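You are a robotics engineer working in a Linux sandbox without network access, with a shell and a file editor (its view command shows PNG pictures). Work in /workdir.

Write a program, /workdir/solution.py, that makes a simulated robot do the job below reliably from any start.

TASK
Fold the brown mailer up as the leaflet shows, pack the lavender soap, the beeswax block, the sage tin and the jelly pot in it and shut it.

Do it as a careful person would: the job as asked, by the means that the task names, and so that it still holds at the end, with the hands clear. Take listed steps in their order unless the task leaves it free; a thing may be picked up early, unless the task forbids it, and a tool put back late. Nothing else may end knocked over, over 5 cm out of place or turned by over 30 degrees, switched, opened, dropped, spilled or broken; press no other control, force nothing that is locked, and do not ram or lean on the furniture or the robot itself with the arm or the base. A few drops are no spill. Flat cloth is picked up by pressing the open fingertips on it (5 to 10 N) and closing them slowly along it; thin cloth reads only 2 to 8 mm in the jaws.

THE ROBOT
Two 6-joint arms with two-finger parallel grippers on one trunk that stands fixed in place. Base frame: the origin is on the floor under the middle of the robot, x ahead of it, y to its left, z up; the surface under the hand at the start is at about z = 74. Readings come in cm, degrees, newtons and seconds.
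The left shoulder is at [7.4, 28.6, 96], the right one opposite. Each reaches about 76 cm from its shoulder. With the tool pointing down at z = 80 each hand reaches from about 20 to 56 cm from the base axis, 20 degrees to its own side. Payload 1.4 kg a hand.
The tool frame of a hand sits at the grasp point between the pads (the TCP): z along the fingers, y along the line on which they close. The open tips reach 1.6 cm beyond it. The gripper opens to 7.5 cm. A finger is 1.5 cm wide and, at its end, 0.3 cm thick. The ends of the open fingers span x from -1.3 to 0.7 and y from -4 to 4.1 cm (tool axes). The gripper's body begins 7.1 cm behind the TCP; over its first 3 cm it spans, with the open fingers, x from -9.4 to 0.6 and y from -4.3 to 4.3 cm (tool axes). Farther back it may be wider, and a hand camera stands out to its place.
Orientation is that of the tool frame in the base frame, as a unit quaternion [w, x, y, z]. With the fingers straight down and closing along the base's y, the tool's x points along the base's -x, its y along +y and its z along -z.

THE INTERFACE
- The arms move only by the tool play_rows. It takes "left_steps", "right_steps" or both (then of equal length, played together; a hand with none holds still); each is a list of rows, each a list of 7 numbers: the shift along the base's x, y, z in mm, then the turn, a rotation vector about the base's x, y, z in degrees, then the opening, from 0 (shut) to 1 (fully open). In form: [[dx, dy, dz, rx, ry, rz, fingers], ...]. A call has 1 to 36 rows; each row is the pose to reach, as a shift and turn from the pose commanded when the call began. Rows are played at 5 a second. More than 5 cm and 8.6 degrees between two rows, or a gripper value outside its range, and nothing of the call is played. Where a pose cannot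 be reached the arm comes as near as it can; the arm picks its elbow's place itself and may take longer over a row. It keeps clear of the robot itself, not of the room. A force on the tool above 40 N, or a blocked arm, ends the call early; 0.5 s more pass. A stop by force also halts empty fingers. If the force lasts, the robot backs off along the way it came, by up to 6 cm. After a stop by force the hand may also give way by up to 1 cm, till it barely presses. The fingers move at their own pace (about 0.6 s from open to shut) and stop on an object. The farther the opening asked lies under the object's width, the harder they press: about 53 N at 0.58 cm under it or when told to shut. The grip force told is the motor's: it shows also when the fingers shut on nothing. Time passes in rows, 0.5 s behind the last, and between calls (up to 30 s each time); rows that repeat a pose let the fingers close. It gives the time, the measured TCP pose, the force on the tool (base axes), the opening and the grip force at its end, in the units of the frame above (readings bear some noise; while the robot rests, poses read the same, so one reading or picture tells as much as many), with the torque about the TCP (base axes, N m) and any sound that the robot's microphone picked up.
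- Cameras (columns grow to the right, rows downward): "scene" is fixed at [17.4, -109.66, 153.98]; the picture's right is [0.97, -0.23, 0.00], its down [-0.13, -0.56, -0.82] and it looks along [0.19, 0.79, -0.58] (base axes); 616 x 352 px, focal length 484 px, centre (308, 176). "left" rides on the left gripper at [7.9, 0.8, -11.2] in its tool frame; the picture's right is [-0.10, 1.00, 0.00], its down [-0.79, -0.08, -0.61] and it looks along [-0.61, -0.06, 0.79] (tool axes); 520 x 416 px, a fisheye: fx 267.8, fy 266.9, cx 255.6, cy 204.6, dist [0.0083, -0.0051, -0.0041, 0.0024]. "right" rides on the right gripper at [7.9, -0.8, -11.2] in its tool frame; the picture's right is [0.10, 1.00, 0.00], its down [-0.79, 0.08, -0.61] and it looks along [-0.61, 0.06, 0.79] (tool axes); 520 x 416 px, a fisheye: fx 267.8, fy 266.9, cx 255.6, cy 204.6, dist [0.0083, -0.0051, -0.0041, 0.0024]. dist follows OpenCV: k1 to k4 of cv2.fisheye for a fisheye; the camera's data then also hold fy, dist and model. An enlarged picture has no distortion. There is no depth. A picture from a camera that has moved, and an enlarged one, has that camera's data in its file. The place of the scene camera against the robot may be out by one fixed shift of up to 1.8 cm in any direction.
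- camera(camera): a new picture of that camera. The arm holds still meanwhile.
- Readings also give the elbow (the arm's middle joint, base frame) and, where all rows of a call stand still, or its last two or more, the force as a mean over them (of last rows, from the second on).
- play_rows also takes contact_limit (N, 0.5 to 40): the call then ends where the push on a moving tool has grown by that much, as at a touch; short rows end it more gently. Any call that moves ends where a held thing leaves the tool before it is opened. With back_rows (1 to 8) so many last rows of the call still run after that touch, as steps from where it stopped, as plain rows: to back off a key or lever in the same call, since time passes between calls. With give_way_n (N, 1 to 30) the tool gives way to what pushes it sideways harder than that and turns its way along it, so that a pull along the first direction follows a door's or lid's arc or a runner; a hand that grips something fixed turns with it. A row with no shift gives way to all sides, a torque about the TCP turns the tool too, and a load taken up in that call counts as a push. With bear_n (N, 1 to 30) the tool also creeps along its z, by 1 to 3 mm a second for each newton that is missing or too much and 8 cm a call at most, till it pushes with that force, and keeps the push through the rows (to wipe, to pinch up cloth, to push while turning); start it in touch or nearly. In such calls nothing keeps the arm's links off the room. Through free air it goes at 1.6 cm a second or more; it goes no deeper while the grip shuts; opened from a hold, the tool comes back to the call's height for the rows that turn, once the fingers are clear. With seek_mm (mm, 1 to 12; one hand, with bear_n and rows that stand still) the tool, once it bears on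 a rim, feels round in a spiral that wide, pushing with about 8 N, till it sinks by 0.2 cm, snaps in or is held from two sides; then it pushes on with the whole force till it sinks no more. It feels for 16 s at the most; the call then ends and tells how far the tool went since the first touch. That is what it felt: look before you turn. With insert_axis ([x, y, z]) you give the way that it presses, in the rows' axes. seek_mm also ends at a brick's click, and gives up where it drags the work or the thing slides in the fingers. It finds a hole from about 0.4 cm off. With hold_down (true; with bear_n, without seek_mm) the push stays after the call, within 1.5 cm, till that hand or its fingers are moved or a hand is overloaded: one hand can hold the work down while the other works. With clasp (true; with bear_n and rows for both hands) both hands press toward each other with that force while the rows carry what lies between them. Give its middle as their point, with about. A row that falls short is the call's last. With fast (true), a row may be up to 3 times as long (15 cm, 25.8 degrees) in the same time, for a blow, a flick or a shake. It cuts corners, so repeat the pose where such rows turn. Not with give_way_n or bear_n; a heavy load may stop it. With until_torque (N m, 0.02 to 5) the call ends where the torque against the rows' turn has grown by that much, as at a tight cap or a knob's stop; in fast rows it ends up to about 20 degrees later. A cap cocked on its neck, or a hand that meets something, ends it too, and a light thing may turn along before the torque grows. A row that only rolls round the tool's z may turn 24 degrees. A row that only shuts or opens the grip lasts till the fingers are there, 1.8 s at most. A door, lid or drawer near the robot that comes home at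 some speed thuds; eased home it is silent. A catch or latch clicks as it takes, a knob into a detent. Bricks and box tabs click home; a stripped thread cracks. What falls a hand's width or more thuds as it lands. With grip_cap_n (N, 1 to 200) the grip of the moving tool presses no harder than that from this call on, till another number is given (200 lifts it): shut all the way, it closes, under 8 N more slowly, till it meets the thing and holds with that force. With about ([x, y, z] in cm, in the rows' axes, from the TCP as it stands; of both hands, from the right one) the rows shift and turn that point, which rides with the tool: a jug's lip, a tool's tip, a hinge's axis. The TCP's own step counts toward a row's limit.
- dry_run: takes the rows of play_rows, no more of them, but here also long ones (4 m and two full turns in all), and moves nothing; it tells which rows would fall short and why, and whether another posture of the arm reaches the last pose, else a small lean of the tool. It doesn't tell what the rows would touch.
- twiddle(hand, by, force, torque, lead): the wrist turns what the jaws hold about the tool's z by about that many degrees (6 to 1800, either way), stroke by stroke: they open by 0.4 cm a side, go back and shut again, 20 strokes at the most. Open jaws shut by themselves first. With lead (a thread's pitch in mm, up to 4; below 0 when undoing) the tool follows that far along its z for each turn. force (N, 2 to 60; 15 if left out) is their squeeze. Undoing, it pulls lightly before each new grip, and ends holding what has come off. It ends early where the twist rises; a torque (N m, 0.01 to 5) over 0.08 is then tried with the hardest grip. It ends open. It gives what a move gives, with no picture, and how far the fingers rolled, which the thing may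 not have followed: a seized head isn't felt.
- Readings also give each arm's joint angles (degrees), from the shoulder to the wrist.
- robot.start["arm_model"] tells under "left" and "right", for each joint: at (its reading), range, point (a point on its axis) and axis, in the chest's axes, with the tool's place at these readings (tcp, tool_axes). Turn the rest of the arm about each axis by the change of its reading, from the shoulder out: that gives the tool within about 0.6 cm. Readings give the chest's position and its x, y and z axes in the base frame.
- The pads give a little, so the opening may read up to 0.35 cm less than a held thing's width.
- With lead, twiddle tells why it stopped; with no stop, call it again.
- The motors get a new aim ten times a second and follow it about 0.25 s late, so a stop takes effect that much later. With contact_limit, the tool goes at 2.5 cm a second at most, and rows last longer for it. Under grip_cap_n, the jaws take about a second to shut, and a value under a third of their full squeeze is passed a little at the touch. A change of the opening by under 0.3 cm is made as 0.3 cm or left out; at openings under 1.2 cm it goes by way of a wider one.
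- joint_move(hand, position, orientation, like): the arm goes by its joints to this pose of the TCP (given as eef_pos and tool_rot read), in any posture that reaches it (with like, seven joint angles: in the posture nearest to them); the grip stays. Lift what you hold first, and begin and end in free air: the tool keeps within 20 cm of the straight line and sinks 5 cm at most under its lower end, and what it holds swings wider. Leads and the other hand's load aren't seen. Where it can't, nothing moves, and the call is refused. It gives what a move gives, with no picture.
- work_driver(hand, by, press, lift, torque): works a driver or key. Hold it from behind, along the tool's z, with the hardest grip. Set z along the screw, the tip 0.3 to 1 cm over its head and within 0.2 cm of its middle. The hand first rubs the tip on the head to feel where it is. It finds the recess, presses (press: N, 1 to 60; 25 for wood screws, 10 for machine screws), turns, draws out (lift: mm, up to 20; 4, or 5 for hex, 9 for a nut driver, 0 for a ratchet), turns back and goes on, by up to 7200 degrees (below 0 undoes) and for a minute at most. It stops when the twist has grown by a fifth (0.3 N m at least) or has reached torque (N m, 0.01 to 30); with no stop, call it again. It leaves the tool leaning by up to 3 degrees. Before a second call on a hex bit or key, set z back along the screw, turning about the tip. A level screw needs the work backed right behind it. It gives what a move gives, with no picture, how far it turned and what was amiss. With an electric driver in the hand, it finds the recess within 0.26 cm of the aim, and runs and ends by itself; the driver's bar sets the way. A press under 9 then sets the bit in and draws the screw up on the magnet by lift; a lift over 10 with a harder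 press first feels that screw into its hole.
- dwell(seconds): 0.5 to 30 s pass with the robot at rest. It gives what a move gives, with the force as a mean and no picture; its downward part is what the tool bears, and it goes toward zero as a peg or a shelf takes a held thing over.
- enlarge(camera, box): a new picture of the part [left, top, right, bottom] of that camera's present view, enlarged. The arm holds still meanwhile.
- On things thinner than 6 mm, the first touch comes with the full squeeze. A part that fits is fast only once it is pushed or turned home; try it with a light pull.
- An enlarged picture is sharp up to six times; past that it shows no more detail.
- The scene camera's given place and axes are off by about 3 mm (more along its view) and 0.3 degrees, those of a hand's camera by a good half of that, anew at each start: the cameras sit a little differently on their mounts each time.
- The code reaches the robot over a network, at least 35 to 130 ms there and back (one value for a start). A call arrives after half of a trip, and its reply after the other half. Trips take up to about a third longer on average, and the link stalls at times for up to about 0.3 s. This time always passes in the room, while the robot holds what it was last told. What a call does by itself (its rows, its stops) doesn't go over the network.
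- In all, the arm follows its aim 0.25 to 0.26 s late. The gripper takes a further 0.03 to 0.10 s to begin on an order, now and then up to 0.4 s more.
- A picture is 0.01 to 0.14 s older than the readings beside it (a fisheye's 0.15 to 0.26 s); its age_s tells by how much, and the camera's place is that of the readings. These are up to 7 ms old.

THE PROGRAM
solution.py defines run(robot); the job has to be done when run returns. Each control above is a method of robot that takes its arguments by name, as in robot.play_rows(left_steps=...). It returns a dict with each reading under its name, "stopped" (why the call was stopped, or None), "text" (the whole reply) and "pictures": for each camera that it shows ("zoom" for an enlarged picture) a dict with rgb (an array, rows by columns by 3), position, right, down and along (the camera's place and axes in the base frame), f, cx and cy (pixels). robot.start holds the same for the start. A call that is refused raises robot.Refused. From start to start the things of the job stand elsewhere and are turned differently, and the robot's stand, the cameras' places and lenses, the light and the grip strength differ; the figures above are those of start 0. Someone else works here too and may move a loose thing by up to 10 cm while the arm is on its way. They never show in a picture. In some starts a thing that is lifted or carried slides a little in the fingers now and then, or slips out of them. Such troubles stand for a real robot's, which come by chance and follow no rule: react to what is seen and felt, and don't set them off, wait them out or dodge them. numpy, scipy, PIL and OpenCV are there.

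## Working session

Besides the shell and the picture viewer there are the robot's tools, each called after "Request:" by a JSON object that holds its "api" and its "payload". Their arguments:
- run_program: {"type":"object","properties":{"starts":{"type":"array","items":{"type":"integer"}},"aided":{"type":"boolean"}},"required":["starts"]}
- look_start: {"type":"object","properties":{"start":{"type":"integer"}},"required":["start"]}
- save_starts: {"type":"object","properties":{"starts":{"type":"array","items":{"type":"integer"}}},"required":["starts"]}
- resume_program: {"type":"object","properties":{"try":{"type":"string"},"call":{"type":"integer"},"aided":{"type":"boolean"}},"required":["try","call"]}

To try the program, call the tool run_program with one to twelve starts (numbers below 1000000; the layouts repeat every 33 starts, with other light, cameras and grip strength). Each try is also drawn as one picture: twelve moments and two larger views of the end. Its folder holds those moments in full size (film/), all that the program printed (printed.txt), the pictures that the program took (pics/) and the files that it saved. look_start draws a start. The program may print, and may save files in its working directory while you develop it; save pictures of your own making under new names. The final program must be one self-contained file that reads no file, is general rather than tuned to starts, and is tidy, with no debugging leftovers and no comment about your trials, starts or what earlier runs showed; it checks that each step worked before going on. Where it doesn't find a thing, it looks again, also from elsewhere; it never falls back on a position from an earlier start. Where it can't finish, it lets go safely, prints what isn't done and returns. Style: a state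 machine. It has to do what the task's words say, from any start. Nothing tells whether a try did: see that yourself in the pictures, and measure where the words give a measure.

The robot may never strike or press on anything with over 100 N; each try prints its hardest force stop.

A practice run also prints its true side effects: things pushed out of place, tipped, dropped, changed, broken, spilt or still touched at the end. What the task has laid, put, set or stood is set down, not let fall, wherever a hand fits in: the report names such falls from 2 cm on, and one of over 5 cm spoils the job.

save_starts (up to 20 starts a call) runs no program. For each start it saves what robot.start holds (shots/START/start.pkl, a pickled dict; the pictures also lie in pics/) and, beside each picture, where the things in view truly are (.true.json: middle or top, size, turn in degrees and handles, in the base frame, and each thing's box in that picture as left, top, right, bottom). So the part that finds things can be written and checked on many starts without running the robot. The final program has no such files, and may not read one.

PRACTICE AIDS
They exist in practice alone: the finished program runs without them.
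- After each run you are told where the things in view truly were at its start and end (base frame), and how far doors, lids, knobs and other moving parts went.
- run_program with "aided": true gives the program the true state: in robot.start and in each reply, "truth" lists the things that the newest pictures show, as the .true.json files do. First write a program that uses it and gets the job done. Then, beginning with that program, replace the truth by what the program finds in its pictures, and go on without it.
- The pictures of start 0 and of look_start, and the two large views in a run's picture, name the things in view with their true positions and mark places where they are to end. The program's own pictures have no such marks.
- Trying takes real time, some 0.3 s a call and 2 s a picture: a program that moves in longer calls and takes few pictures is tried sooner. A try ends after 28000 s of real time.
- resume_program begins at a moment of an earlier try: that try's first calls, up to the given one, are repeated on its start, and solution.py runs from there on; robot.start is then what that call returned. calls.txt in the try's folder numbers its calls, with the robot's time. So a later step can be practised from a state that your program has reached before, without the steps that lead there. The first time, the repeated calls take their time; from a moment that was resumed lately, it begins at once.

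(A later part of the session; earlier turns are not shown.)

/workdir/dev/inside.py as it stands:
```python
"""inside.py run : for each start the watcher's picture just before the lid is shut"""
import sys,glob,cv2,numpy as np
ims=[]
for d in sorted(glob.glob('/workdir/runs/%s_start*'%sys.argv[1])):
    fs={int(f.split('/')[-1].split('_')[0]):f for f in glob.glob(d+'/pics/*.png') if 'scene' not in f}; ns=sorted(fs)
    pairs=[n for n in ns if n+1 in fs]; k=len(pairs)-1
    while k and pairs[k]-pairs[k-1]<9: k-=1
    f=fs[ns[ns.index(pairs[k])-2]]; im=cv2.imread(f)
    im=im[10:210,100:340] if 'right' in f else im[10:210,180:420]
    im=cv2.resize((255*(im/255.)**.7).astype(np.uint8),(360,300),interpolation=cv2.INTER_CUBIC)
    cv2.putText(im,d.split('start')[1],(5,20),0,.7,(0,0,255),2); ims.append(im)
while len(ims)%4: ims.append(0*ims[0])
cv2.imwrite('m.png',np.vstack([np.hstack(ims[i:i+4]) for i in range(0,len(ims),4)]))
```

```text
truly, at the start (base frame, cm): brown mailer middle [40.1, -5.1, 74.1], turned -93.0 degrees; lavender soap middle [30.8, -41.1, 75.2], turned -154.0 degrees; brown mailer inside top [40.5, -5.2, 74.3], turned -93.0 degrees; beeswax block middle [64.7, 16.0, 75.0], turned -134.0 degrees; sage tin middle [55.6, 14.9, 75.2], turned -179.0 degrees; jelly pot middle [58.1, -30.2, 75.9], turned 57.0 degrees; brown mailer right inner wall middle [39.0, -25.0, 74.1], turned to 0.0 degrees (shut 90.0, open 0.0); brown mailer right wall top middle [39.2, -21.6, 74.1], turned to 0.0 degrees (shut 90.0, open 0.0); brown mailer right outer wall middle [39.3, -18.1, 74.1], turned to 0.0 degrees (shut 90.0, open 0.0); brown mailer right front ear middle [30.2, -16.9, 74.1], turned to -0.0 degrees (shut 90.0, open 0.0); brown mailer right back ear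 middle [48.5, -17.9, 74.1], turned to 0.0 degrees (shut 90.0, open 0.0); brown mailer front wall middle [30.8, -4.6, 74.1], turned to 0.0 degrees (shut 90.0, open 0.0); brown mailer right lid wing middle [58.0, -17.2, 74.1], turned to 0.0 degrees (shut 90.0, open 0.0); brown mailer back wall middle [49.4, -5.6, 74.1], turned to -0.0 degrees (shut 90.0, open 0.0); brown mailer lid middle [58.5, -6.1, 74.1], turned to -0.0 degrees (shut 90.0, open 0.0); brown mailer left inner wall middle [41.1, 14.8, 74.1], turned to 0.0 degrees (shut 90.0, open 0.0)
truly, at the end (base frame, cm): brown mailer middle [39.6, -0.4, 74.1], turned -90.0 degrees; brown mailer left wall top middle [39.6, 9.2, 80.4], turned to 91.7 degrees (shut 90.0, open 0.0); brown mailer right wall top middle [39.5, -9.9, 80.4], turned to 92.4 degrees (shut 90.0, open 0.0); brown mailer left outer wall middle [39.6, 9.5, 77.3], turned to 89.6 degrees (shut 90.0, open 0.0); brown mailer right outer wall middle [39.5, -10.2, 77.3], turned to 89.6 degrees (shut 90.0, open 0.0); brown mailer left inner wall middle [39.6, 8.8, 77.3], turned to 87.7 degrees (shut 90.0, open 0.0); brown mailer left lid wing middle [39.7, 8.3, 77.9], turned to 92.0 degrees (shut 90.0, open 0.0); brown mailer right inner wall middle [39.5, -9.5, 77.3], turned to 86.9 degrees (shut 90.0, open 0.0); brown mailer lid middle [39.6, -0.4, 80.2], turned to 91.0 degrees (shut 90.0, open 0.0); brown mailer front wall middle [33.4, -0.3, 77.3], turned to 89.2 degrees (shut 90.0, open 0.0); brown mailer back wall middle [45.7, -0.4, 77.3], turned to 91.2 degrees (shut 90.0, open 0.0)
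truly, parts that move: brown mailer right inner wall turns from 90 (shut) to 0 (open) degrees: 0 at the start, 0 to 111 on the way, 86.9 at the end; brown mailer right wall top turns from 90 (shut) to 0 (open) degrees: 0 at the start, 0 to 93.6 on the way, 92.4 at the end; brown mailer right outer wall turns from 90 (shut) to 0 (open) degrees: 0 at the start, 0 to 90.4 on the way, 89.6 at the end; brown mailer right front ear turns from 90 (shut) to 0 (open) degrees: -0 at the start, -40.8 to 155.1 on the way, 89.5 at the end; brown mailer right back ear turns from 90 (shut) to 0 (open) degrees: 0 at the start, -11.4 to 153 on the way, 89.6 at the end; brown mailer front wall turns from 90 (shut) to 0 (open) degrees: 0 at the start, 0 to 151.3 on the way, 89.2 at the end; brown mailer right lid wing turns from 90 (shut) to 0 (open) degrees: 0 at the start, 0 to 151.9 on the way, 90.4 at the end; brown mailer back wall turns from 90 (shut) to 0 (open) degrees: -0 at the start, -0 to 91.2 on the way, 91.2 at the end

start 172: the program ran to its end; ended at 1740 s after 806 calls; force stops 0; side effects: none; picture: runs/107_start172/film.png
truly, at the start (base frame, cm): brown mailer middle [36.7, -0.4, 74.1], turned -85.0 degrees; lavender soap middle [51.5, -28.0, 75.2], turned -77.0 degrees; brown mailer inside top [37.1, -0.4, 74.3], turned -85.0 degrees; beeswax block middle [50.8, 22.1, 75.0], turned 146.0 degrees; sage tin middle [25.8, 39.3, 75.2], turned 9.0 degrees; jelly pot middle [22.7, -29.1, 75.9], turned -21.0 degrees; brown mailer right front ear middle [28.6, -13.4, 74.1], turned to -0.0 degrees (shut 90.0, open 0.0); brown mailer right outer wall middle [37.8, -13.4, 74.1], turned to 0.0 degrees (shut 90.0, open 0.0); brown mailer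 right wall top middle [38.1, -16.8, 74.1], turned to 0.0 degrees (shut 90.0, open 0.0); brown mailer right inner wall middle [38.4, -20.3, 74.1], turned to 0.0 degrees (shut 90.0, open 0.0); brown mailer front wall middle [27.5, -1.2, 74.1], turned to 0.0 degrees (shut 90.0, open 0.0); brown mailer right back ear middle [46.9, -11.8, 74.1], turned to 0.0 degrees (shut 90.0, open 0.0); brown mailer left front ear middle [26.5, 11.0, 74.1], turned to -0.0 degrees (shut 90.0, open 0.0); brown mailer left wall top middle [35.3, 16.0, 74.1], turned to 0.0 degrees (shut 90.0, open 0.0); brown mailer left outer wall middle [35.6, 12.5, 74.1], turned to 0.0 degrees (shut 90.0, open 0.0); brown mailer back wall middle [46.0, 0.4, 74.1], turned to -0.0 degrees (shut 90.0, open 0.0)
truly, at the end (base frame, cm): brown mailer right wall top middle [33.0, -8.7, 80.4], turned to 90.6 degrees (shut 90.0, open 0.0); brown mailer left wall top middle [37.8, 9.7, 80.4], turned to 91.2 degrees (shut 90.0, open 0.0); brown mailer right outer wall middle [32.9, -9.1, 77.3], turned to 89.6 degrees (shut 90.0, open 0.0); brown mailer left outer wall middle [37.9, 10.0, 77.3], turned to 89.6 degrees (shut 90.0, open 0.0); brown mailer right inner wall middle [33.1, -8.4, 77.3], turned to 88.8 degrees (shut 90.0, open 0.0); brown mailer right lid wing middle [33.2, -7.9, 77.9], turned to 90.2 degrees (shut 90.0, open 0.0); brown mailer left inner wall middle [37.7, 9.3, 77.3], turned to 88.1 degrees (shut 90.0, open 0.0); brown mailer front wall middle [29.4, 2.0, 77.3], turned to 89.2 degrees (shut 90.0, open 0.0); brown mailer lid middle [35.4, 0.5, 80.2], turned to 91.0 degrees (shut 90.0, open 0.0); brown mailer tuck flap middle [29.7, 2.0, 77.2], turned to 88.6 degrees (shut 90.0, open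 0.0); brown mailer back wall middle [41.3, -1.0, 77.3], turned to 91.2 degrees (shut 90.0, open 0.0)
truly, parts that move: brown mailer right front ear turns from 90 (shut) to 0 (open) degrees: -0 at the start, -27.1 to 157.4 on the way, 89.5 at the end; brown mailer right outer wall turns from 90 (shut) to 0 (open) degrees: 0 at the start, -3.4 to 90.3 on the way, 89.6 at the end; brown mailer right wall top turns from 90 (shut) to 0 (open) degrees: 0 at the start, 0 to 92.9 on the way, 90.6 at the end; brown mailer right inner wall turns from 90 (shut) to 0 (open) degrees: 0 at the start, 0 to 110.4 on the way, 88.8 at the end; brown mailer front wall turns from 90 (shut) to 0 (open) degrees: 0 at the start, 0 to 147.5 on the way, 89.2 at the end; brown mailer right back ear turns from 90 (shut) to 0 (open) degrees: 0 at the start, -19.3 to 149 on the way, 89.6 at the end; brown mailer left front ear turns from 90 (shut) to 0 (open) degrees: -0 at the start, -27.1 to 149.6 on the way, 89.5 at the end; brown mailer left wall top turns from 90 (shut) to 0 (open) degrees: 0 at the start, 0 to 93.8 on the way, 91.2 at the end

start 174: the program ran to its end; ended at 1736 s after 814 calls; force stops 0; side effects: none; picture: runs/107_start174/film.png
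truly, at the start (base frame, cm): brown mailer middle [38.7, 7.8, 74.1], turned -84.0 degrees; lavender soap middle [48.4, -24.3, 75.2], turned 118.0 degrees; brown mailer inside top [39.1, 7.9, 74.3], turned -84.0 degrees; beeswax block middle [63.6, 29.1, 75.0], turned 8.0 degrees; sage tin middle [36.7, 48.5, 75.2], turned 31.0 degrees; jelly pot middle [55.3, -7.4, 75.9], turned -92.0 degrees; brown mailer right front ear middle [30.9, -5.3, 74.1], turned to -0.0 degrees (shut 90.0, open 0.0); brown mailer left inner wall middle [36.6, 27.6, 74.1], turned to 0.0 degrees (shut 90.0, open 0.0); brown mailer left front ear middle [28.3, 19.0, 74.1], turned to -0.0 degrees (shut 90.0, open 0.0); brown mailer left wall top middle [37.0, 24.2, 74.1], turned to 0.0 degrees (shut 90.0, open 0.0); brown mailer left outer wall middle [37.3, 20.8, 74.1], turned to 0.0 degrees (shut 90.0, open 0.0); brown mailer front wall middle [29.5, 6.8, 74.1], turned to 0.0 degrees (shut 90.0, open 0.0); brown mailer right outer wall middle [40.1, -5.1, 74.1], turned to 0.0 degrees (shut 90.0, open 0.0); brown mailer right wall top middle [40.5, -8.6, 74.1], turned to 0.0 degrees (shut 90.0, open 0.0); brown mailer right inner wall middle [40.9, -12.0, 74.1], turned to 0.0 degrees (shut 90.0, open 0.0); brown mailer left back ear middle [46.5, 21.0, 74.1], turned to 0.0 degrees (shut 90.0, open 0.0)
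truly, at the end (base frame, cm): brown mailer middle [39.7, -0.1, 74.1], turned -96.0 degrees; brown mailer right wall top middle [38.7, -9.6, 80.5], turned to 86.7 degrees (shut 90.0, open 0.0); brown mailer left wall top middle [40.8, 9.3, 80.4], turned to 93.7 degrees (shut 90.0, open 0.0); brown mailer left front ear middle [37.3, 9.7, 77.2], turned to 89.5 degrees (shut 90.0, open 0.0); brown mailer right outer wall middle [38.7, -9.9, 77.3], turned to 89.6 degrees (shut 90.0, open 0.0); brown mailer left outer wall middle [40.8, 9.7, 77.3], turned to 89.6 degrees (shut 90.0, open 0.0); brown mailer right inner wall middle [38.8, -9.2, 77.4], turned to 92.7 degrees (shut 90.0, open 0.0); brown mailer left lid wing middle [40.7, 8.6, 77.9], turned to 89.0 degrees (shut 90.0, open 0.0); brown mailer left inner wall middle [40.7, 9.0, 77.3], turned to 85.7 degrees (shut 90.0, open 0.0); brown mailer front wall middle [33.6, 0.5, 77.3], turned to 89.2 degrees (shut 90.0, open 0.0); brown mailer lid middle [39.8, -0.1, 80.2], turned to 91.0 degrees (shut 90.0, open 0.0); brown mailer tuck flap middle [33.9, 0.5, 77.2], turned to 88.6 degrees (shut 90.0, open 0.0)
truly, parts that move: brown mailer right front ear turns from 90 (shut) to 0 (open) degrees: -0 at the start, -27.8 to 159.3 on the way, 89.5 at the end; brown mailer left inner wall turns from 90 (shut) to 0 (open) degrees: 0 at the start, 0 to 103.6 on the way, 85.7 at the end; brown mailer left front ear turns from 90 (shut) to 0 (open) degrees: -0 at the start, -27.8 to 152.3 on the way, 89.5 at the end; brown mailer left wall top turns from 90 (shut) to 0 (open) degrees: 0 at the start, 0 to 94.9 on the way, 93.7 at the end; brown mailer left outer wall turns from 90 (shut) to 0 (open) degrees: 0 at the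 start, 0 to 90.4 on the way, 89.6 at the end; brown mailer front wall turns from 90 (shut) to 0 (open) degrees: 0 at the start, 0 to 148.2 on the way, 89.2 at the end; brown mailer right outer wall turns from 90 (shut) to 0 (open) degrees: 0 at the start, -1.6 to 90.4 on the way, 89.6 at the end; brown mailer right wall top turns from 90 (shut) to 0 (open) degrees: 0 at the start, 0 to 87.6 on the way, 86.7 at the end

start 177: the program ran to its end; ended at 1933 s after 861 calls; force stops 1, the hardest at 40 N; side effects: none; picture: runs/107_start177/film.png
truly, at the start (base frame, cm): brown mailer middle [28.2, -0.6, 74.1], turned -64.0 degrees; lavender soap middle [50.8, -15.1, 75.2], turned 63.0 degrees; brown mailer inside top [28.6, -0.4, 74.3], turned -64.0 degrees; beeswax block middle [47.5, 32.8, 75.0], turned 177.0 degrees; sage tin middle [26.4, 39.2, 75.2], turned -132.0 degrees; jelly pot middle [20.7, -23.6, 75.9], turned -99.0 degrees; brown mailer front wall middle [19.9, -4.7, 74.1], turned to 0.0 degrees (shut 90.0, open 0.0); brown mailer left lid wing middle [39.9, 17.5, 74.1], turned to 0.0 degrees (shut 90.0, open 0.0); brown mailer right front ear middle [25.4, -15.6, 74.1], turned to -0.0 degrees (shut 90.0, open 0.0); brown mailer right outer wall middle [34.0, -12.2, 74.1], turned to 0.0 degrees (shut 90.0, open 0.0); brown mailer left back ear middle [31.0, 14.5, 74.1], turned to 0.0 degrees (shut 90.0, open 0.0); brown mailer right wall top middle [35.5, -15.4, 74.1], turned to 0.0 degrees (shut 90.0, open 0.0); brown mailer back wall middle [36.5, 3.6, 74.1], turned to -0.0 degrees (shut 90.0, open 0.0); brown mailer right back ear middle [41.8, -7.5, 74.1], turned to 0.0 degrees (shut 90.0, open 0.0); brown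 mailer right inner wall middle [37.0, -18.4, 74.1], turned to 0.0 degrees (shut 90.0, open 0.0); brown mailer left front ear middle [14.5, 6.3, 74.1], turned to -0.0 degrees (shut 90.0, open 0.0)
truly, at the end (base frame, cm): brown mailer middle [39.0, 0.1, 74.1], turned -86.0 degrees; brown mailer left wall top middle [38.3, 9.6, 80.4], turned to 93.7 degrees (shut 90.0, open 0.0); brown mailer right wall top middle [39.8, -9.4, 80.5], turned to 88.9 degrees (shut 90.0, open 0.0); brown mailer left outer wall middle [38.3, 9.9, 77.3], turned to 89.6 degrees (shut 90.0, open 0.0); brown mailer left lid wing middle [38.4, 8.8, 77.9], turned to 89.6 degrees (shut 90.0, open 0.0); brown mailer right outer wall middle [39.8, -9.7, 77.3], turned to 89.6 degrees (shut 90.0, open 0.0); brown mailer left inner wall middle [38.3, 9.2, 77.3], turned to 85.6 degrees (shut 90.0, open 0.0); brown mailer right inner wall middle [39.7, -9.0, 77.4], turned to 90.5 degrees (shut 90.0, open 0.0); brown mailer lid middle [39.1, 0.1, 80.2], turned to 91.1 degrees (shut 90.0, open 0.0); brown mailer front wall middle [32.9, -0.4, 77.3], turned to 89.2 degrees (shut 90.0, open 0.0); brown mailer back wall middle [45.1, 0.6, 77.3], turned to 91.1 degrees (shut 90.0, open 0.0)
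truly, parts that move: brown mailer front wall turns from 90 (shut) to 0 (open) degrees: 0 at the start, 0 to 146.1 on the way, 89.2 at the end; brown mailer left lid wing turns from 90 (shut) to 0 (open) degrees: 0 at the start, -2.6 to 150 on the way, 89.6 at the end; brown mailer right front ear turns from 90 (shut) to 0 (open) degrees: -0 at the start, -23 to 165.6 on the way, 89.5 at the end; brown mailer right outer wall turns from 90 (shut) to 0 (open) degrees: 0 at the start, -0.1 to 90.5 on the way, 89.6 at the end; brown mailer left back ear turns from 90 (shut) to 0 (open) degrees: 0 at the start, -18.2 to 146.3 on the way, 89.6 at the end; brown mailer right wall top turns from 90 (shut) to 0 (open) degrees: 0 at the start, 0 to 91.1 on the way, 88.9 at the end; brown mailer back wall turns from 90 (shut) to 0 (open) degrees: -0 at the start, -0 to 91.6 on the way, 91.1 at the end; brown mailer right back ear turns from 90 (shut) to 0 (open) degrees: 0 at the start, -19 to 145.9 on the way, 89.5 at the end
back_wall: the left hand was stopped
pack: the left hand finds no room at the jelly pot
pack: the lavender soap is not where it was

start 178: the program ran to its end; ended at 1945 s after 873 calls; force stops 0; side effects: none; picture: runs/107_start178/film.png
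truly, at the start (base frame, cm): brown mailer middle [35.6, -8.7, 74.1], turned -106.0 degrees; lavender soap middle [57.1, -30.9, 75.2], turned -87.0 degrees; brown mailer inside top [36.0, -8.8, 74.3], turned -106.0 degrees; beeswax block middle [40.1, 28.6, 75.0], turned 69.0 degrees; sage tin middle [30.0, 24.7, 75.2], turned 97.0 degrees; jelly pot middle [51.2, -38.6, 75.9], turned 95.0 degrees; brown mailer left front ear middle [30.3, 5.6, 74.1], turned to -0.0 degrees (shut 90.0, open 0.0); brown mailer left wall top middle [40.3, 7.1, 74.1], turned to 0.0 degrees (shut 90.0, open 0.0); brown mailer left inner wall middle [41.3, 10.4, 74.1], turned to 0.0 degrees (shut 90.0, open 0.0); brown mailer left outer wall middle [39.3, 3.8, 74.1], turned to 0.0 degrees (shut 90.0, open 0.0); brown mailer front wall middle [26.7, -6.1, 74.1], turned to 0.0 degrees (shut 90.0, open 0.0); brown mailer left back ear middle [47.9, 0.4, 74.1], turned to 0.0 degrees (shut 90.0, open 0.0); brown mailer right inner wall middle [30.0, -27.8, 74.1], turned to 0.0 degrees (shut 90.0, open 0.0); brown mailer back wall middle [44.6, -11.3, 74.1], turned to -0.0 degrees (shut 90.0, open 0.0); brown mailer right wall top middle [31.0, -24.5, 74.1], turned to 0.0 degrees (shut 90.0, open 0.0); brown mailer left lid wing middle [56.6, -3.4, 74.1], turned to 0.0 degrees (shut 90.0, open 0.0)
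truly, at the end (base frame, cm): brown mailer middle [39.5, -0.8, 74.1], turned -92.0 degrees; brown mailer right wall top middle [39.3, -10.3, 80.4], turned to 93.5 degrees (shut 90.0, open 0.0); brown mailer left wall top middle [39.8, 8.7, 80.4], turned to 92.9 degrees (shut 90.0, open 0.0); brown mailer right outer wall middle [39.3, -10.6, 77.3], turned to 89.6 degrees (shut 90.0, open 0.0); brown mailer right inner wall middle [39.3, -9.9, 77.3], turned to 85.8 degrees (shut 90.0, open 0.0); brown mailer left outer wall middle [39.8, 9.1, 77.3], turned to 89.6 degrees (shut 90.0, open 0.0); brown mailer left lid wing middle [39.8, 7.9, 77.9], turned to 89.9 degrees (shut 90.0, open 0.0); brown mailer left inner wall middle [39.8, 8.4, 77.3], turned to 86.4 degrees (shut 90.0, open 0.0); brown mailer lid middle [39.6, -0.8, 80.2], turned to 91.0 degrees (shut 90.0, open 0.0); brown mailer front wall middle [33.3, -0.6, 77.3], turned to 89.2 degrees (shut 90.0, open 0.0); brown mailer back wall middle [45.6, -0.9, 77.3], turned to 91.2 degrees (shut 90.0, open 0.0)
truly, parts that move: brown mailer left front ear turns from 90 (shut) to 0 (open) degrees: -0 at the start, -27.8 to 157.5 on the way, 89.5 at the end; brown mailer left wall top turns from 90 (shut) to 0 (open) degrees: 0 at the start, 0 to 94.1 on the way, 92.9 at the end; brown mailer left inner wall turns from 90 (shut) to 0 (open) degrees: 0 at the start, 0 to 105 on the way, 86.4 at the end; brown mailer left outer wall turns from 90 (shut) to 0 (open) degrees: 0 at the start, 0 to 90.4 on the way, 89.6 at the end; brown mailer front wall turns from 90 (shut) to 0 (open) degrees: 0 at the start, 0 to 148.3 on the way, 89.2 at the end; brown mailer left back ear turns from 90 (shut) to 0 (open)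 degrees: 0 at the start, -24.1 to 140.6 on the way, 89.6 at the end; brown mailer right inner wall turns from 90 (shut) to 0 (open) degrees: 0 at the start, 0 to 110.4 on the way, 85.8 at the end; brown mailer back wall turns from 90 (shut) to 0 (open) degrees: -0 at the start, -0 to 91.2 on the way, 91.2 at the end
clear: the sage tin is not where it was

start 182: the program ran to its end; ended at 1803 s after 849 calls; force stops 0; side effects: none; picture: runs/107_start182/film.png
truly, at the start (base frame, cm): brown mailer middle [43.4, -4.5, 74.1], turned -92.0 degrees; lavender soap middle [63.2, -26.3, 75.2], turned 121.0 degrees; brown mailer inside top [43.8, -4.5, 74.3], turned -92.0 degrees; beeswax block middle [51.2, 26.7, 75.0], turned 124.0 degrees; sage tin middle [33.2, 26.6, 75.2], turned -26.0 degrees; jelly pot middle [35.7, -35.0, 75.9], turned 10.0 degrees; brown mailer left front ear middle [34.7, 8.0, 74.1], turned to -0.0 degrees (shut 90.0, open 0.0); brown mailer right front ear middle [33.8, -16.4, 74.1], turned to -0.0 degrees (shut 90.0, open 0.0); brown mailer right wall top middle [42.8, -21.0, 74.1], turned to 0.0 degrees (shut 90.0, open 0.0); brown mailer right inner wall middle [42.7, -24.4, 74.1], turned to 0.0 degrees (shut 90.0, open 0.0); brown mailer right outer wall middle [42.9, -17.5, 74.1], turned to 0.0 degrees (shut 90.0, open 0.0); brown mailer left outer wall middle [43.9, 8.5, 74.1], turned to 0.0 degrees (shut 90.0, open 0.0); brown mailer left wall top middle [44.0, 12.0, 74.1], turned to 0.0 degrees (shut 90.0, open 0.0); brown mailer front wall middle [34.1, -4.2, 74.1], turned to 0.0 degrees (shut 90.0, open 0.0); brown mailer left inner wall middle [44.1, 15.4, 74.1], turned to 0.0 degrees (shut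 90.0, open 0.0); brown mailer right back ear middle [52.1, -17.1, 74.1], turned to 0.0 degrees (shut 90.0, open 0.0)
truly, at the end (base frame, cm): brown mailer middle [39.2, -0.7, 74.1], turned -96.0 degrees; brown mailer right wall top middle [38.2, -10.2, 80.5], turned to 90.3 degrees (shut 90.0, open 0.0); brown mailer left wall top middle [40.1, 8.7, 80.4], turned to 93.6 degrees (shut 90.0, open 0.0); brown mailer right outer wall middle [38.1, -10.5, 77.3], turned to 89.6 degrees (shut 90.0, open 0.0); brown mailer right inner wall middle [38.2, -9.8, 77.3], turned to 89.0 degrees (shut 90.0, open 0.0); brown mailer left outer wall middle [40.2, 9.1, 77.3], turned to 89.6 degrees (shut 90.0, open 0.0); brown mailer left lid wing middle [40.1, 7.9, 77.9], turned to 90.5 degrees (shut 90.0, open 0.0); brown mailer left inner wall middle [40.1, 8.4, 77.3], turned to 85.7 degrees (shut 90.0, open 0.0); brown mailer lid middle [39.2, -0.7, 80.2], turned to 91.0 degrees (shut 90.0, open 0.0); brown mailer front wall middle [33.0, -0.1, 77.3], turned to 89.2 degrees (shut 90.0, open 0.0)
truly, parts that move: brown mailer left front ear turns from 90 (shut) to 0 (open) degrees: -0 at the start, -59.6 to 155.9 on the way, 89.5 at the end; brown mailer right front ear turns from 90 (shut) to 0 (open) degrees: -0 at the start, -59.6 to 159.9 on the way, 89.5 at the end; brown mailer right wall top turns from 90 (shut) to 0 (open) degrees: 0 at the start, 0 to 92.2 on the way, 90.3 at the end; brown mailer right inner wall turns from 90 (shut) to 0 (open) degrees: 0 at the start, 0 to 111 on the way, 89 at the end; brown mailer right outer wall turns from 90 (shut) to 0 (open) degrees: 0 at the start, 0 to 90.4 on the way, 89.6 at the end; brown mailer left outer wall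 turns from 90 (shut) to 0 (open) degrees: 0 at the start, -0.1 to 90.4 on the way, 89.6 at the end; brown mailer left wall top turns from 90 (shut) to 0 (open) degrees: 0 at the start, 0 to 94.9 on the way, 93.6 at the end; brown mailer front wall turns from 90 (shut) to 0 (open) degrees: 0 at the start, 0 to 156.6 on the way, 89.2 at the end

start 184: the program ran to its end; ended at 1878 s after 855 calls; force stops 0; side effects: none; picture: runs/107_start184/film.png
truly, at the start (base frame, cm): brown mailer middle [40.9, -0.1, 74.1], turned -78.0 degrees; lavender soap middle [65.9, -16.1, 75.2], turned 107.0 degrees; brown mailer inside top [41.3, 0.0, 74.3], turned -78.0 degrees; beeswax block middle [47.1, 25.3, 75.0], turned -85.0 degrees; sage tin middle [28.6, 29.9, 75.2], turned -16.0 degrees; jelly pot middle [45.6, -27.7, 75.9], turned -34.0 degrees; brown mailer left front ear middle [29.4, 10.0, 74.1], turned to -0.0 degrees (shut 90.0, open 0.0); brown mailer left outer wall middle [38.2, 12.6, 74.1], turned to 0.0 degrees (shut 90.0, open 0.0); brown mailer front wall middle [31.8, -2.0, 74.1], turned to 0.0 degrees (shut 90.0, open 0.0); brown mailer left wall top middle [37.5, 16.0, 74.1], turned to 0.0 degrees (shut 90.0, open 0.0); brown mailer left inner wall middle [36.7, 19.4, 74.1], turned to 0.0 degrees (shut 90.0, open 0.0); brown mailer left back ear middle [47.3, 13.8, 74.1], turned to 0.0 degrees (shut 90.0, open 0.0); brown mailer right front ear middle [34.4, -14.0, 74.1], turned to -0.0 degrees (shut 90.0, open 0.0); brown mailer back wall middle [50.0, 1.9, 74.1], turned to -0.0 degrees (shut 90.0, open 0.0); brown mailer right inner wall middle [45.0, -19.6, 74.1], turned to 0.0 degrees (shut 90.0, open 0.0); brown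 mailer right outer wall middle [43.6, -12.8, 74.1], turned to 0.0 degrees (shut 90.0, open 0.0)
truly, at the end (base frame, cm): brown mailer middle [39.4, -0.8, 74.1], turned -93.0 degrees; brown mailer right wall top middle [38.9, -10.4, 80.5], turned to 89.0 degrees (shut 90.0, open 0.0); brown mailer left wall top middle [40.0, 8.7, 80.4], turned to 93.1 degrees (shut 90.0, open 0.0); brown mailer right outer wall middle [38.9, -10.7, 77.3], turned to 89.6 degrees (shut 90.0, open 0.0); brown mailer right inner wall middle [38.9, -10.0, 77.4], turned to 90.3 degrees (shut 90.0, open 0.0); brown mailer left outer wall middle [40.0, 9.0, 77.3], turned to 89.6 degrees (shut 90.0, open 0.0); brown mailer left inner wall middle [40.0, 8.3, 77.3], turned to 86.2 degrees (shut 90.0, open 0.0); brown mailer lid middle [39.5, -0.8, 80.2], turned to 91.0 degrees (shut 90.0, open 0.0); brown mailer front wall middle [33.3, -0.5, 77.3], turned to 89.2 degrees (shut 90.0, open 0.0); brown mailer tuck flap middle [33.6, -0.5, 77.2], turned to 88.6 degrees (shut 90.0, open 0.0); brown mailer back wall middle [45.5, -1.2, 77.3], turned to 91.2 degrees (shut 90.0, open 0.0)
truly, parts that move: brown mailer left front ear turns from 90 (shut) to 0 (open) degrees: -0 at the start, -27.8 to 151.3 on the way, 89.5 at the end; brown mailer left outer wall turns from 90 (shut) to 0 (open) degrees: 0 at the start, 0 to 90.4 on the way, 89.6 at the end; brown mailer front wall turns from 90 (shut) to 0 (open) degrees: 0 at the start, 0 to 148.2 on the way, 89.2 at the end; brown mailer left wall top turns from 90 (shut) to 0 (open) degrees: 0 at the start, 0 to 94.5 on the way, 93.1 at the end; brown mailer left inner wall turns from 90 (shut) to 0 (open) degrees: 0 at the start, 0 to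 109.5 on the way, 86.2 at the end; brown mailer left back ear turns from 90 (shut) to 0 (open) degrees: 0 at the start, -12.9 to 148.7 on the way, 89.6 at the end; brown mailer right front ear turns from 90 (shut) to 0 (open) degrees: -0 at the start, -27.8 to 167.1 on the way, 89.8 at the end; brown mailer back wall turns from 90 (shut) to 0 (open) degrees: -0 at the start, -0 to 91.2 on the way, 91.2 at the end
pack: the right hand did not get to [43.2 -5.2 85. ]
pack: the jelly pot is not in the fingers

start 188: the program ran to its end; ended at 1952 s after 918 calls; force stops 0; side effects: none; picture: runs/107_start188/film.png
truly, at the start (base frame, cm): brown mailer middle [35.3, -15.4, 74.1], turned -112.0 degrees; lavender soap middle [25.7, -41.4, 75.2], turned 22.0 degrees; brown mailer inside top [35.7, -15.5, 74.3], turned -112.0 degrees; beeswax block middle [39.9, 25.6, 75.0], turned -90.0 degrees; sage tin middle [29.8, 12.2, 75.2], turned -129.0 degrees; jelly pot middle [44.0, -43.4, 75.9], turned -57.0 degrees; brown mailer left front ear middle [31.5, -0.6, 74.1], turned to -0.0 degrees (shut 90.0, open 0.0); brown mailer front wall middle [26.7, -11.8, 74.1], turned to 0.0 degrees (shut 90.0, open 0.0); brown mailer left outer wall middle [40.2, -3.4, 74.1], turned to 0.0 degrees (shut 90.0, open 0.0); brown mailer left wall top middle [41.6, -0.1, 74.1], turned to 0.0 degrees (shut 90.0, open 0.0); brown mailer left inner wall middle [42.9, 3.0, 74.1], turned to 0.0 degrees (shut 90.0, open 0.0); brown mailer right wall top middle [29.0, -30.6, 74.1], turned to 0.0 degrees (shut 90.0, open 0.0); brown mailer right inner wall middle [27.7, -33.8, 74.1], turned to 0.0 degrees (shut 90.0, open 0.0); brown mailer right outer wall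 middle [30.3, -27.4, 74.1], turned to 0.0 degrees (shut 90.0, open 0.0); brown mailer right front ear middle [22.1, -23.2, 74.1], turned to -0.0 degrees (shut 90.0, open 0.0); brown mailer left back ear middle [48.4, -7.6, 74.1], turned to 0.0 degrees (shut 90.0, open 0.0)
truly, at the end (base frame, cm): brown mailer middle [39.8, -0.4, 74.1], turned -95.0 degrees; brown mailer right wall top middle [38.9, -9.9, 80.5], turned to 86.1 degrees (shut 90.0, open 0.0); brown mailer left wall top middle [40.6, 9.0, 80.4], turned to 92.9 degrees (shut 90.0, open 0.0); brown mailer right outer wall middle [38.9, -10.3, 77.3], turned to 89.6 degrees (shut 90.0, open 0.0); brown mailer right inner wall middle [38.9, -9.5, 77.4], turned to 93.2 degrees (shut 90.0, open 0.0); brown mailer left outer wall middle [40.6, 9.4, 77.3], turned to 89.6 degrees (shut 90.0, open 0.0); brown mailer left inner wall middle [40.6, 8.7, 77.3], turned to 86.5 degrees (shut 90.0, open 0.0); brown mailer lid middle [39.8, -0.4, 80.2], turned to 91.0 degrees (shut 90.0, open 0.0); brown mailer front wall middle [33.6, 0.1, 77.3], turned to 89.2 degrees (shut 90.0, open 0.0)
truly, parts that move: brown mailer left front ear turns from 90 (shut) to 0 (open) degrees: -0 at the start, -10.7 to 152.4 on the way, 89.5 at the end; brown mailer front wall turns from 90 (shut) to 0 (open) degrees: 0 at the start, 0 to 141.4 on the way, 89.2 at the end; brown mailer left outer wall turns from 90 (shut) to 0 (open) degrees: 0 at the start, 0 to 90.4 on the way, 89.6 at the end; brown mailer left wall top turns from 90 (shut) to 0 (open) degrees: 0 at the start, 0 to 94.1 on the way, 92.9 at the end; brown mailer left inner wall turns from 90 (shut) to 0 (open) degrees: 0 at the start, 0 to 109.8 on the way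, 86.5 at the end; brown mailer right wall top turns from 90 (shut) to 0 (open) degrees: 0 at the start, 0 to 88.2 on the way, 86.1 at the end; brown mailer right inner wall turns from 90 (shut) to 0 (open) degrees: 0 at the start, 0 to 112.1 on the way, 93.2 at the end; brown mailer right outer wall turns from 90 (shut) to 0 (open) degrees: 0 at the start, -3.7 to 90.4 on the way, 89.6 at the end
pack: the right hand did not get to [43.1 -5.4 84.9]
pack: the jelly pot is not in the fingers
pack: the right hand finds no room at the lavender soap

start 190: the program ran to its end; ended at 2121 s after 956 calls; force stops 0; side effects: jelly pot was let fall 2 cm into its place; picture: runs/107_start190/film.png
truly, at the start (base frame, cm): brown mailer middle [35.8, 16.1, 74.1], turned 155.0 degrees; lavender soap middle [25.7, -20.8, 75.2], turned -154.0 degrees; brown mailer inside top [35.6, 15.8, 74.3], turned 155.0 degrees; beeswax block middle [48.9, 40.5, 75.0], turned -29.0 degrees; sage tin middle [27.0, 44.1, 75.2], turned 19.0 degrees; jelly pot middle [34.2, -26.7, 75.9], turned 68.0 degrees; brown mailer right front ear middle [28.6, 29.6, 74.1], turned to -0.0 degrees (shut 90.0, open 0.0); brown mailer right outer wall middle [24.0, 21.6, 74.1], turned to -0.0 degrees (shut 90.0, open 0.0); brown mailer right wall top middle [20.9, 23.1, 74.1], turned to -0.0 degrees (shut 90.0, open 0.0); brown mailer right inner wall middle [17.7, 24.5, 74.1], turned to -0.0 degrees (shut 90.0, open 0.0); brown mailer front wall middle [39.7, 24.5, 74.1], turned to 0.0 degrees (shut 90.0, open 0.0); brown mailer lid middle [28.1, -0.6, 74.1], turned to -0.0 degrees (shut 90.0, open 0.0); brown mailer tuck flap middle [24.4, -8.6, 74.1], turned to -0.0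 degrees (shut 90.0, open 0.0); brown mailer right back ear middle [20.8, 13.0, 74.1], turned to 0.0 degrees (shut 90.0, open 0.0); brown mailer right lid wing middle [18.0, 3.9, 74.1], turned to 0.0 degrees (shut 90.0, open 0.0); brown mailer left lid wing middle [38.0, -5.3, 74.1], turned to 0.0 degrees (shut 90.0, open 0.0)
truly, at the end (base frame, cm): brown mailer middle [39.8, -0.2, 74.1], turned -87.0 degrees; brown mailer right wall top middle [40.3, -9.7, 80.4], turned to 93.6 degrees (shut 90.0, open 0.0); brown mailer left wall top middle [39.2, 9.3, 80.4], turned to 94.0 degrees (shut 90.0, open 0.0); brown mailer right outer wall middle [40.3, -10.0, 77.3], turned to 89.6 degrees (shut 90.0, open 0.0); brown mailer left outer wall middle [39.2, 9.7, 77.3], turned to 89.6 degrees (shut 90.0, open 0.0); brown mailer right inner wall middle [40.3, -9.3, 77.3], turned to 85.8 degrees (shut 90.0, open 0.0); brown mailer left inner wall middle [39.2, 9.0, 77.3], turned to 85.3 degrees (shut 90.0, open 0.0); brown mailer left lid wing middle [39.3, 8.4, 77.9], turned to 92.7 degrees (shut 90.0, open 0.0); brown mailer front wall middle [33.6, -0.5, 77.3], turned to 89.4 degrees (shut 90.0, open 0.0); brown mailer lid middle [39.8, -0.2, 80.3], turned to 90.8 degrees (shut 90.0, open 0.0); brown mailer back wall middle [45.8, 0.2, 77.3], turned to 91.0 degrees (shut 90.0, open 0.0)
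truly, parts that move: brown mailer right front ear turns from 90 (shut) to 0 (open) degrees: -0 at the start, -53.4 to 161 on the way, 89.5 at the end; brown mailer right outer wall turns from 90 (shut) to 0 (open) degrees: -0 at the start, -0 to 90.4 on the way, 89.6 at the end; brown mailer right wall top turns from 90 (shut) to 0 (open) degrees: -0 at the start, -0 to 94.7 on the way, 93.6 at the end; brown mailer right inner wall turns from 90 (shut) to 0 (open) degrees: -0 at the start, -0 to 110.4 on the way, 85.8 at the end; brown mailer front wall turns from 90 (shut) to 0 (open) degrees: 0 at the start, 0 to 154.7 on the way, 89.4 at the end; brown mailer lid turns from 90 (shut) to 0 (open) degrees: -0 at the start, -6.6 to 91.2 on the way, 90.8 at the end; brown mailer tuck flap turns from 90 (shut) to 0 (open) degrees: -0 at the start, -0 to 134.3 on the way, 88.8 at the end; brown mailer right back ear turns from 90 (shut) to 0 (open) degrees: 0 at the start, -17.7 to 154.8 on the way, 89.5 at the end
clear: the jelly pot is not where it was
pack: the right hand did not get to [40.1  4.4 84.1]
pack: the lavender soap is not in the fingers
```

```bash
cd /workdir/dev && python3 inside.py 107 2>&1 | tail -30; ls -la /workdir/dev/m.png; cmp /workdir/solution.py /workdir/dev/old/solution_107.py && echo same; wc /workdir/solution.py
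```

```text
-rw-r--r-- 1 agent agent 1694079 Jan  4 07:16 /workdir/dev/m.png
same
  3015  18053 150970 /workdir/solution.py
```

```bash
cd /workdir; ls -d runs/107* ; ls runs/107_start177; grep -n -i -E "stop|force" runs/107_start177/calls.txt | head -20; cat runs/107_start177/printed.txt | head -40
```

```text
runs/107_start165
runs/107_start166
runs/107_start167
runs/107_start171
runs/107_start172
runs/107_start174
runs/107_start177
runs/107_start178
runs/107_start182
runs/107_start184
runs/107_start188
runs/107_start190
calls.txt
film
film.png
pics
printed.txt
solution.py
back_wall: the left hand was stopped
pack: the left hand finds no room at the jelly pot
pack: the lavender soap is not where it was
```

View /workdir/dev/m.png

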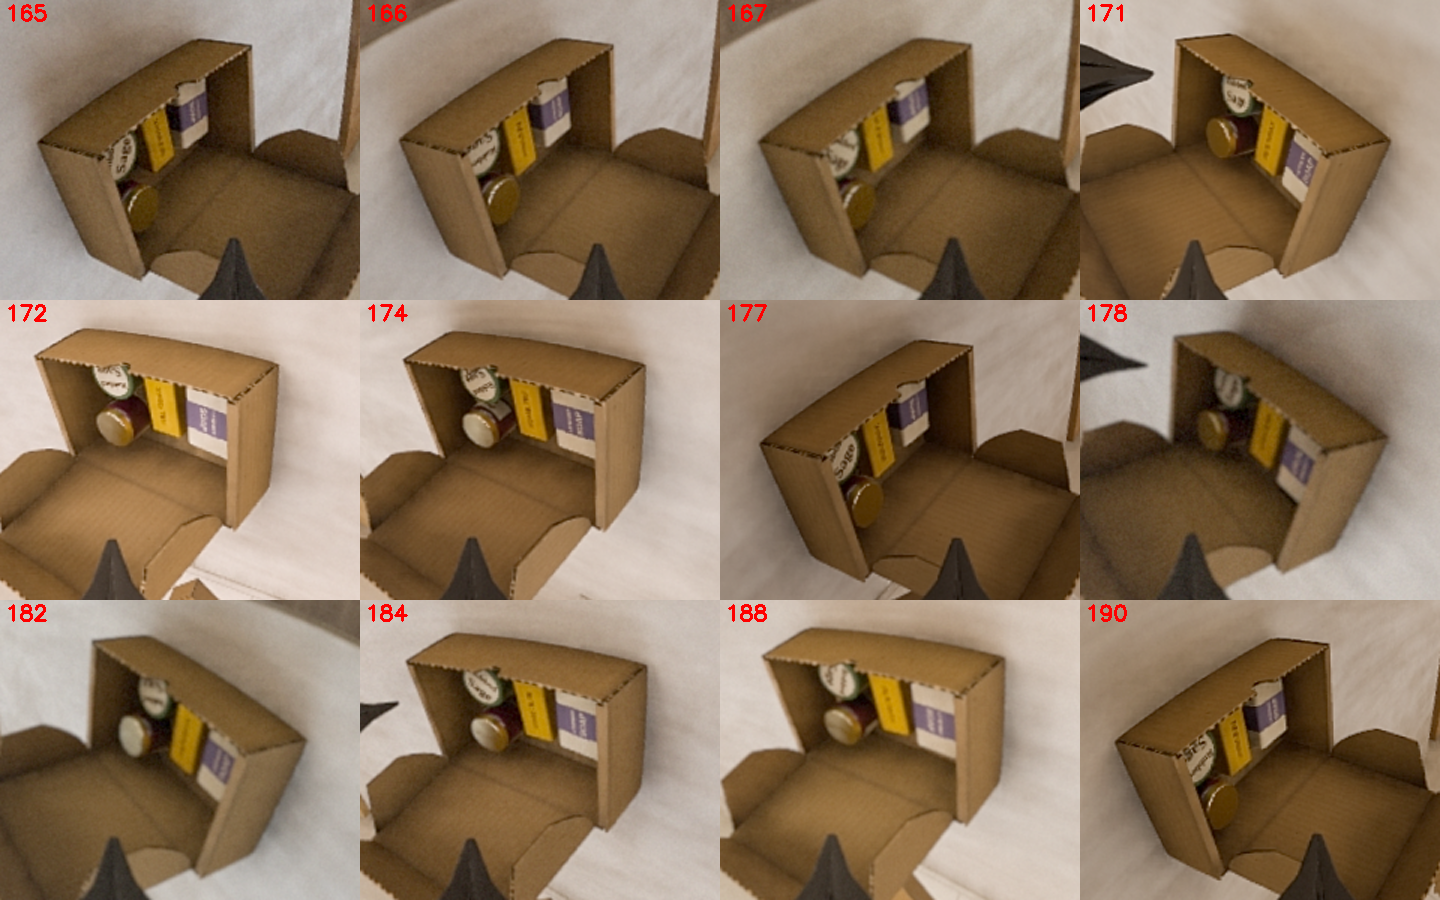

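```bash
cd /workdir; wc runs/107_start177/calls.txt; head -30 runs/107_start177/calls.txt | cut -c1-200; cat dev/inside.py
```

```text
  861  3444 18647 runs/107_start177/calls.txt
1 3.4 s play_rows
2 4.2 s joint_move
3 5.0 s joint_move
4 7.8 s play_rows
5 7.9 s camera
6 11.9 s play_rows
7 16.5 s play_rows
8 16.6 s camera
9 21.5 s play_rows
10 25.7 s play_rows
11 25.8 s camera
12 30.1 s play_rows
13 30.2 s camera
14 32.6 s play_rows
15 32.8 s camera
16 35.1 s play_rows
17 35.2 s camera
18 42.0 s play_rows
19 44.6 s play_rows
20 45.6 s play_rows
21 46.4 s play_rows
22 46.5 s camera
23 48.0 s play_rows
24 49.2 s play_rows
25 52.0 s play_rows
26 53.5 s play_rows
27 54.7 s play_rows
28 54.8 s camera
29 58.6 s play_rows
30 59.4 s play_rows
"""inside.py run : for each start the watcher's picture just before the lid is shut"""
import sys,glob,cv2,numpy as np
ims=[]
for d in sorted(glob.glob('/workdir/runs/%s_start*'%sys.argv[1])):
    fs={int(f.split('/')[-1].split('_')[0]):f for f in glob.glob(d+'/pics/*.png') if 'scene' not in f}; ns=sorted(fs)
    pairs=[n for n in ns if n+1 in fs]; k=len(pairs)-1
    while k and pairs[k]-pairs[k-1]<9: k-=1
    f=fs[ns[ns.index(pairs[k])-2]]; im=cv2.imread(f)
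    im=im[10:210,100:340] if 'right' in f else im[10:210,180:420]
    im=cv2.resize((255*(im/255.)**.7).astype(np.uint8),(360,300),interpolation=cv2.INTER_CUBIC)
    cv2.putText(im,d.split('start')[1],(5,20),0,.7,(0,0,255),2); ims.append(im)
while len(ims)%4: ims.append(0*ims[0])
cv2.imwrite('m.png',np.vstack([np.hstack(ims[i:i+4]) for i in range(0,len(ims),4)]))
```

```bash
cd /workdir; ls runs/107_start190/film | head -20; python3 - <<'E'
import glob,cv2,numpy as np
ims=[]
for d in sorted(glob.glob('/workdir/runs/107_start*')):
    fs=sorted([f for f in glob.glob(d+'/pics/*.png') if 'scene' not in f], key=lambda f:int(f.split('/')[-1].split('_')[0]))
    im=cv2.imread(fs[-1]); im=cv2.resize((255*(im/255.)**.7).astype(np.uint8),(360,288))
    cv2.putText(im,d.split('start')[1],(5,20),0,.7,(0,0,255),2); ims.append(im)
cv2.imwrite('/workdir/dev/m_end.png',np.vstack([np.hstack(ims[i:i+4]) for i in range(0,12,4)]))
E
echo ---; grep -n -i -E "truth|open\(|pickle|imwrite|imread|debug|trial|TODO|\bstart [0-9]|run [0-9]|\.save|np\.load|os\." solution.py | head -20; echo ---; grep -n "print(" solution.py | head -20; echo ---; sed -n 1,40p solution.py
```

```text
00_0s.png
01_66s.png
02_112s.png
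03_197s.png
04_312s.png
05_481s.png
06_694s.png
07_983s.png
08_1218s.png
09_1506s.png
10_1760s.png
11_2121s.png
---
2289:    def sprang_open(self, side):
2355:    def plan_reopen(self, side):
2365:    def reopen(self):
2878:            if self.clicks > clicks or not self.sprang_open(side):
2958:            side = self.reopen()
---
3005:                print(f'{state}: {trouble}')
3011:            print('Not done:', ', '.join(list(TRIES)[list(TRIES).index(state):]))
---
"""Folds the brown mailer up, packs the four goods in it and shuts it.

Job, at the end, is the state machine. It rests on a belief about the mailer's place, its fold angles and the
arms' errors, which is fitted to the pictures of the hands' cameras. Lengths are in cm, angles in degrees.
"""
import contextlib
import copy
import itertools
import re
from collections import Counter
from functools import partial

import numpy as np
import cv2
from scipy.optimize import least_squares
from scipy.spatial import cKDTree
from scipy.spatial.distance import cdist
from scipy.spatial.transform import Rotation as Rot

TABLE = 74.0
CARD = 0.28
OPEN = 7.5
TIP = 1.6
X, Y, Z = np.eye(3)


# ---------------------------------------------------------------- poses

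def unit(v):
    v = np.asarray(v, float)
    return v / np.linalg.norm(v)


def turn(axis, degrees):
    return cv2.Rodrigues(unit(axis) * np.radians(degrees))[0]


def turns(axis, degrees):
    return Rot.from_rotvec(np.radians(degrees)[:, None] * axis)
```

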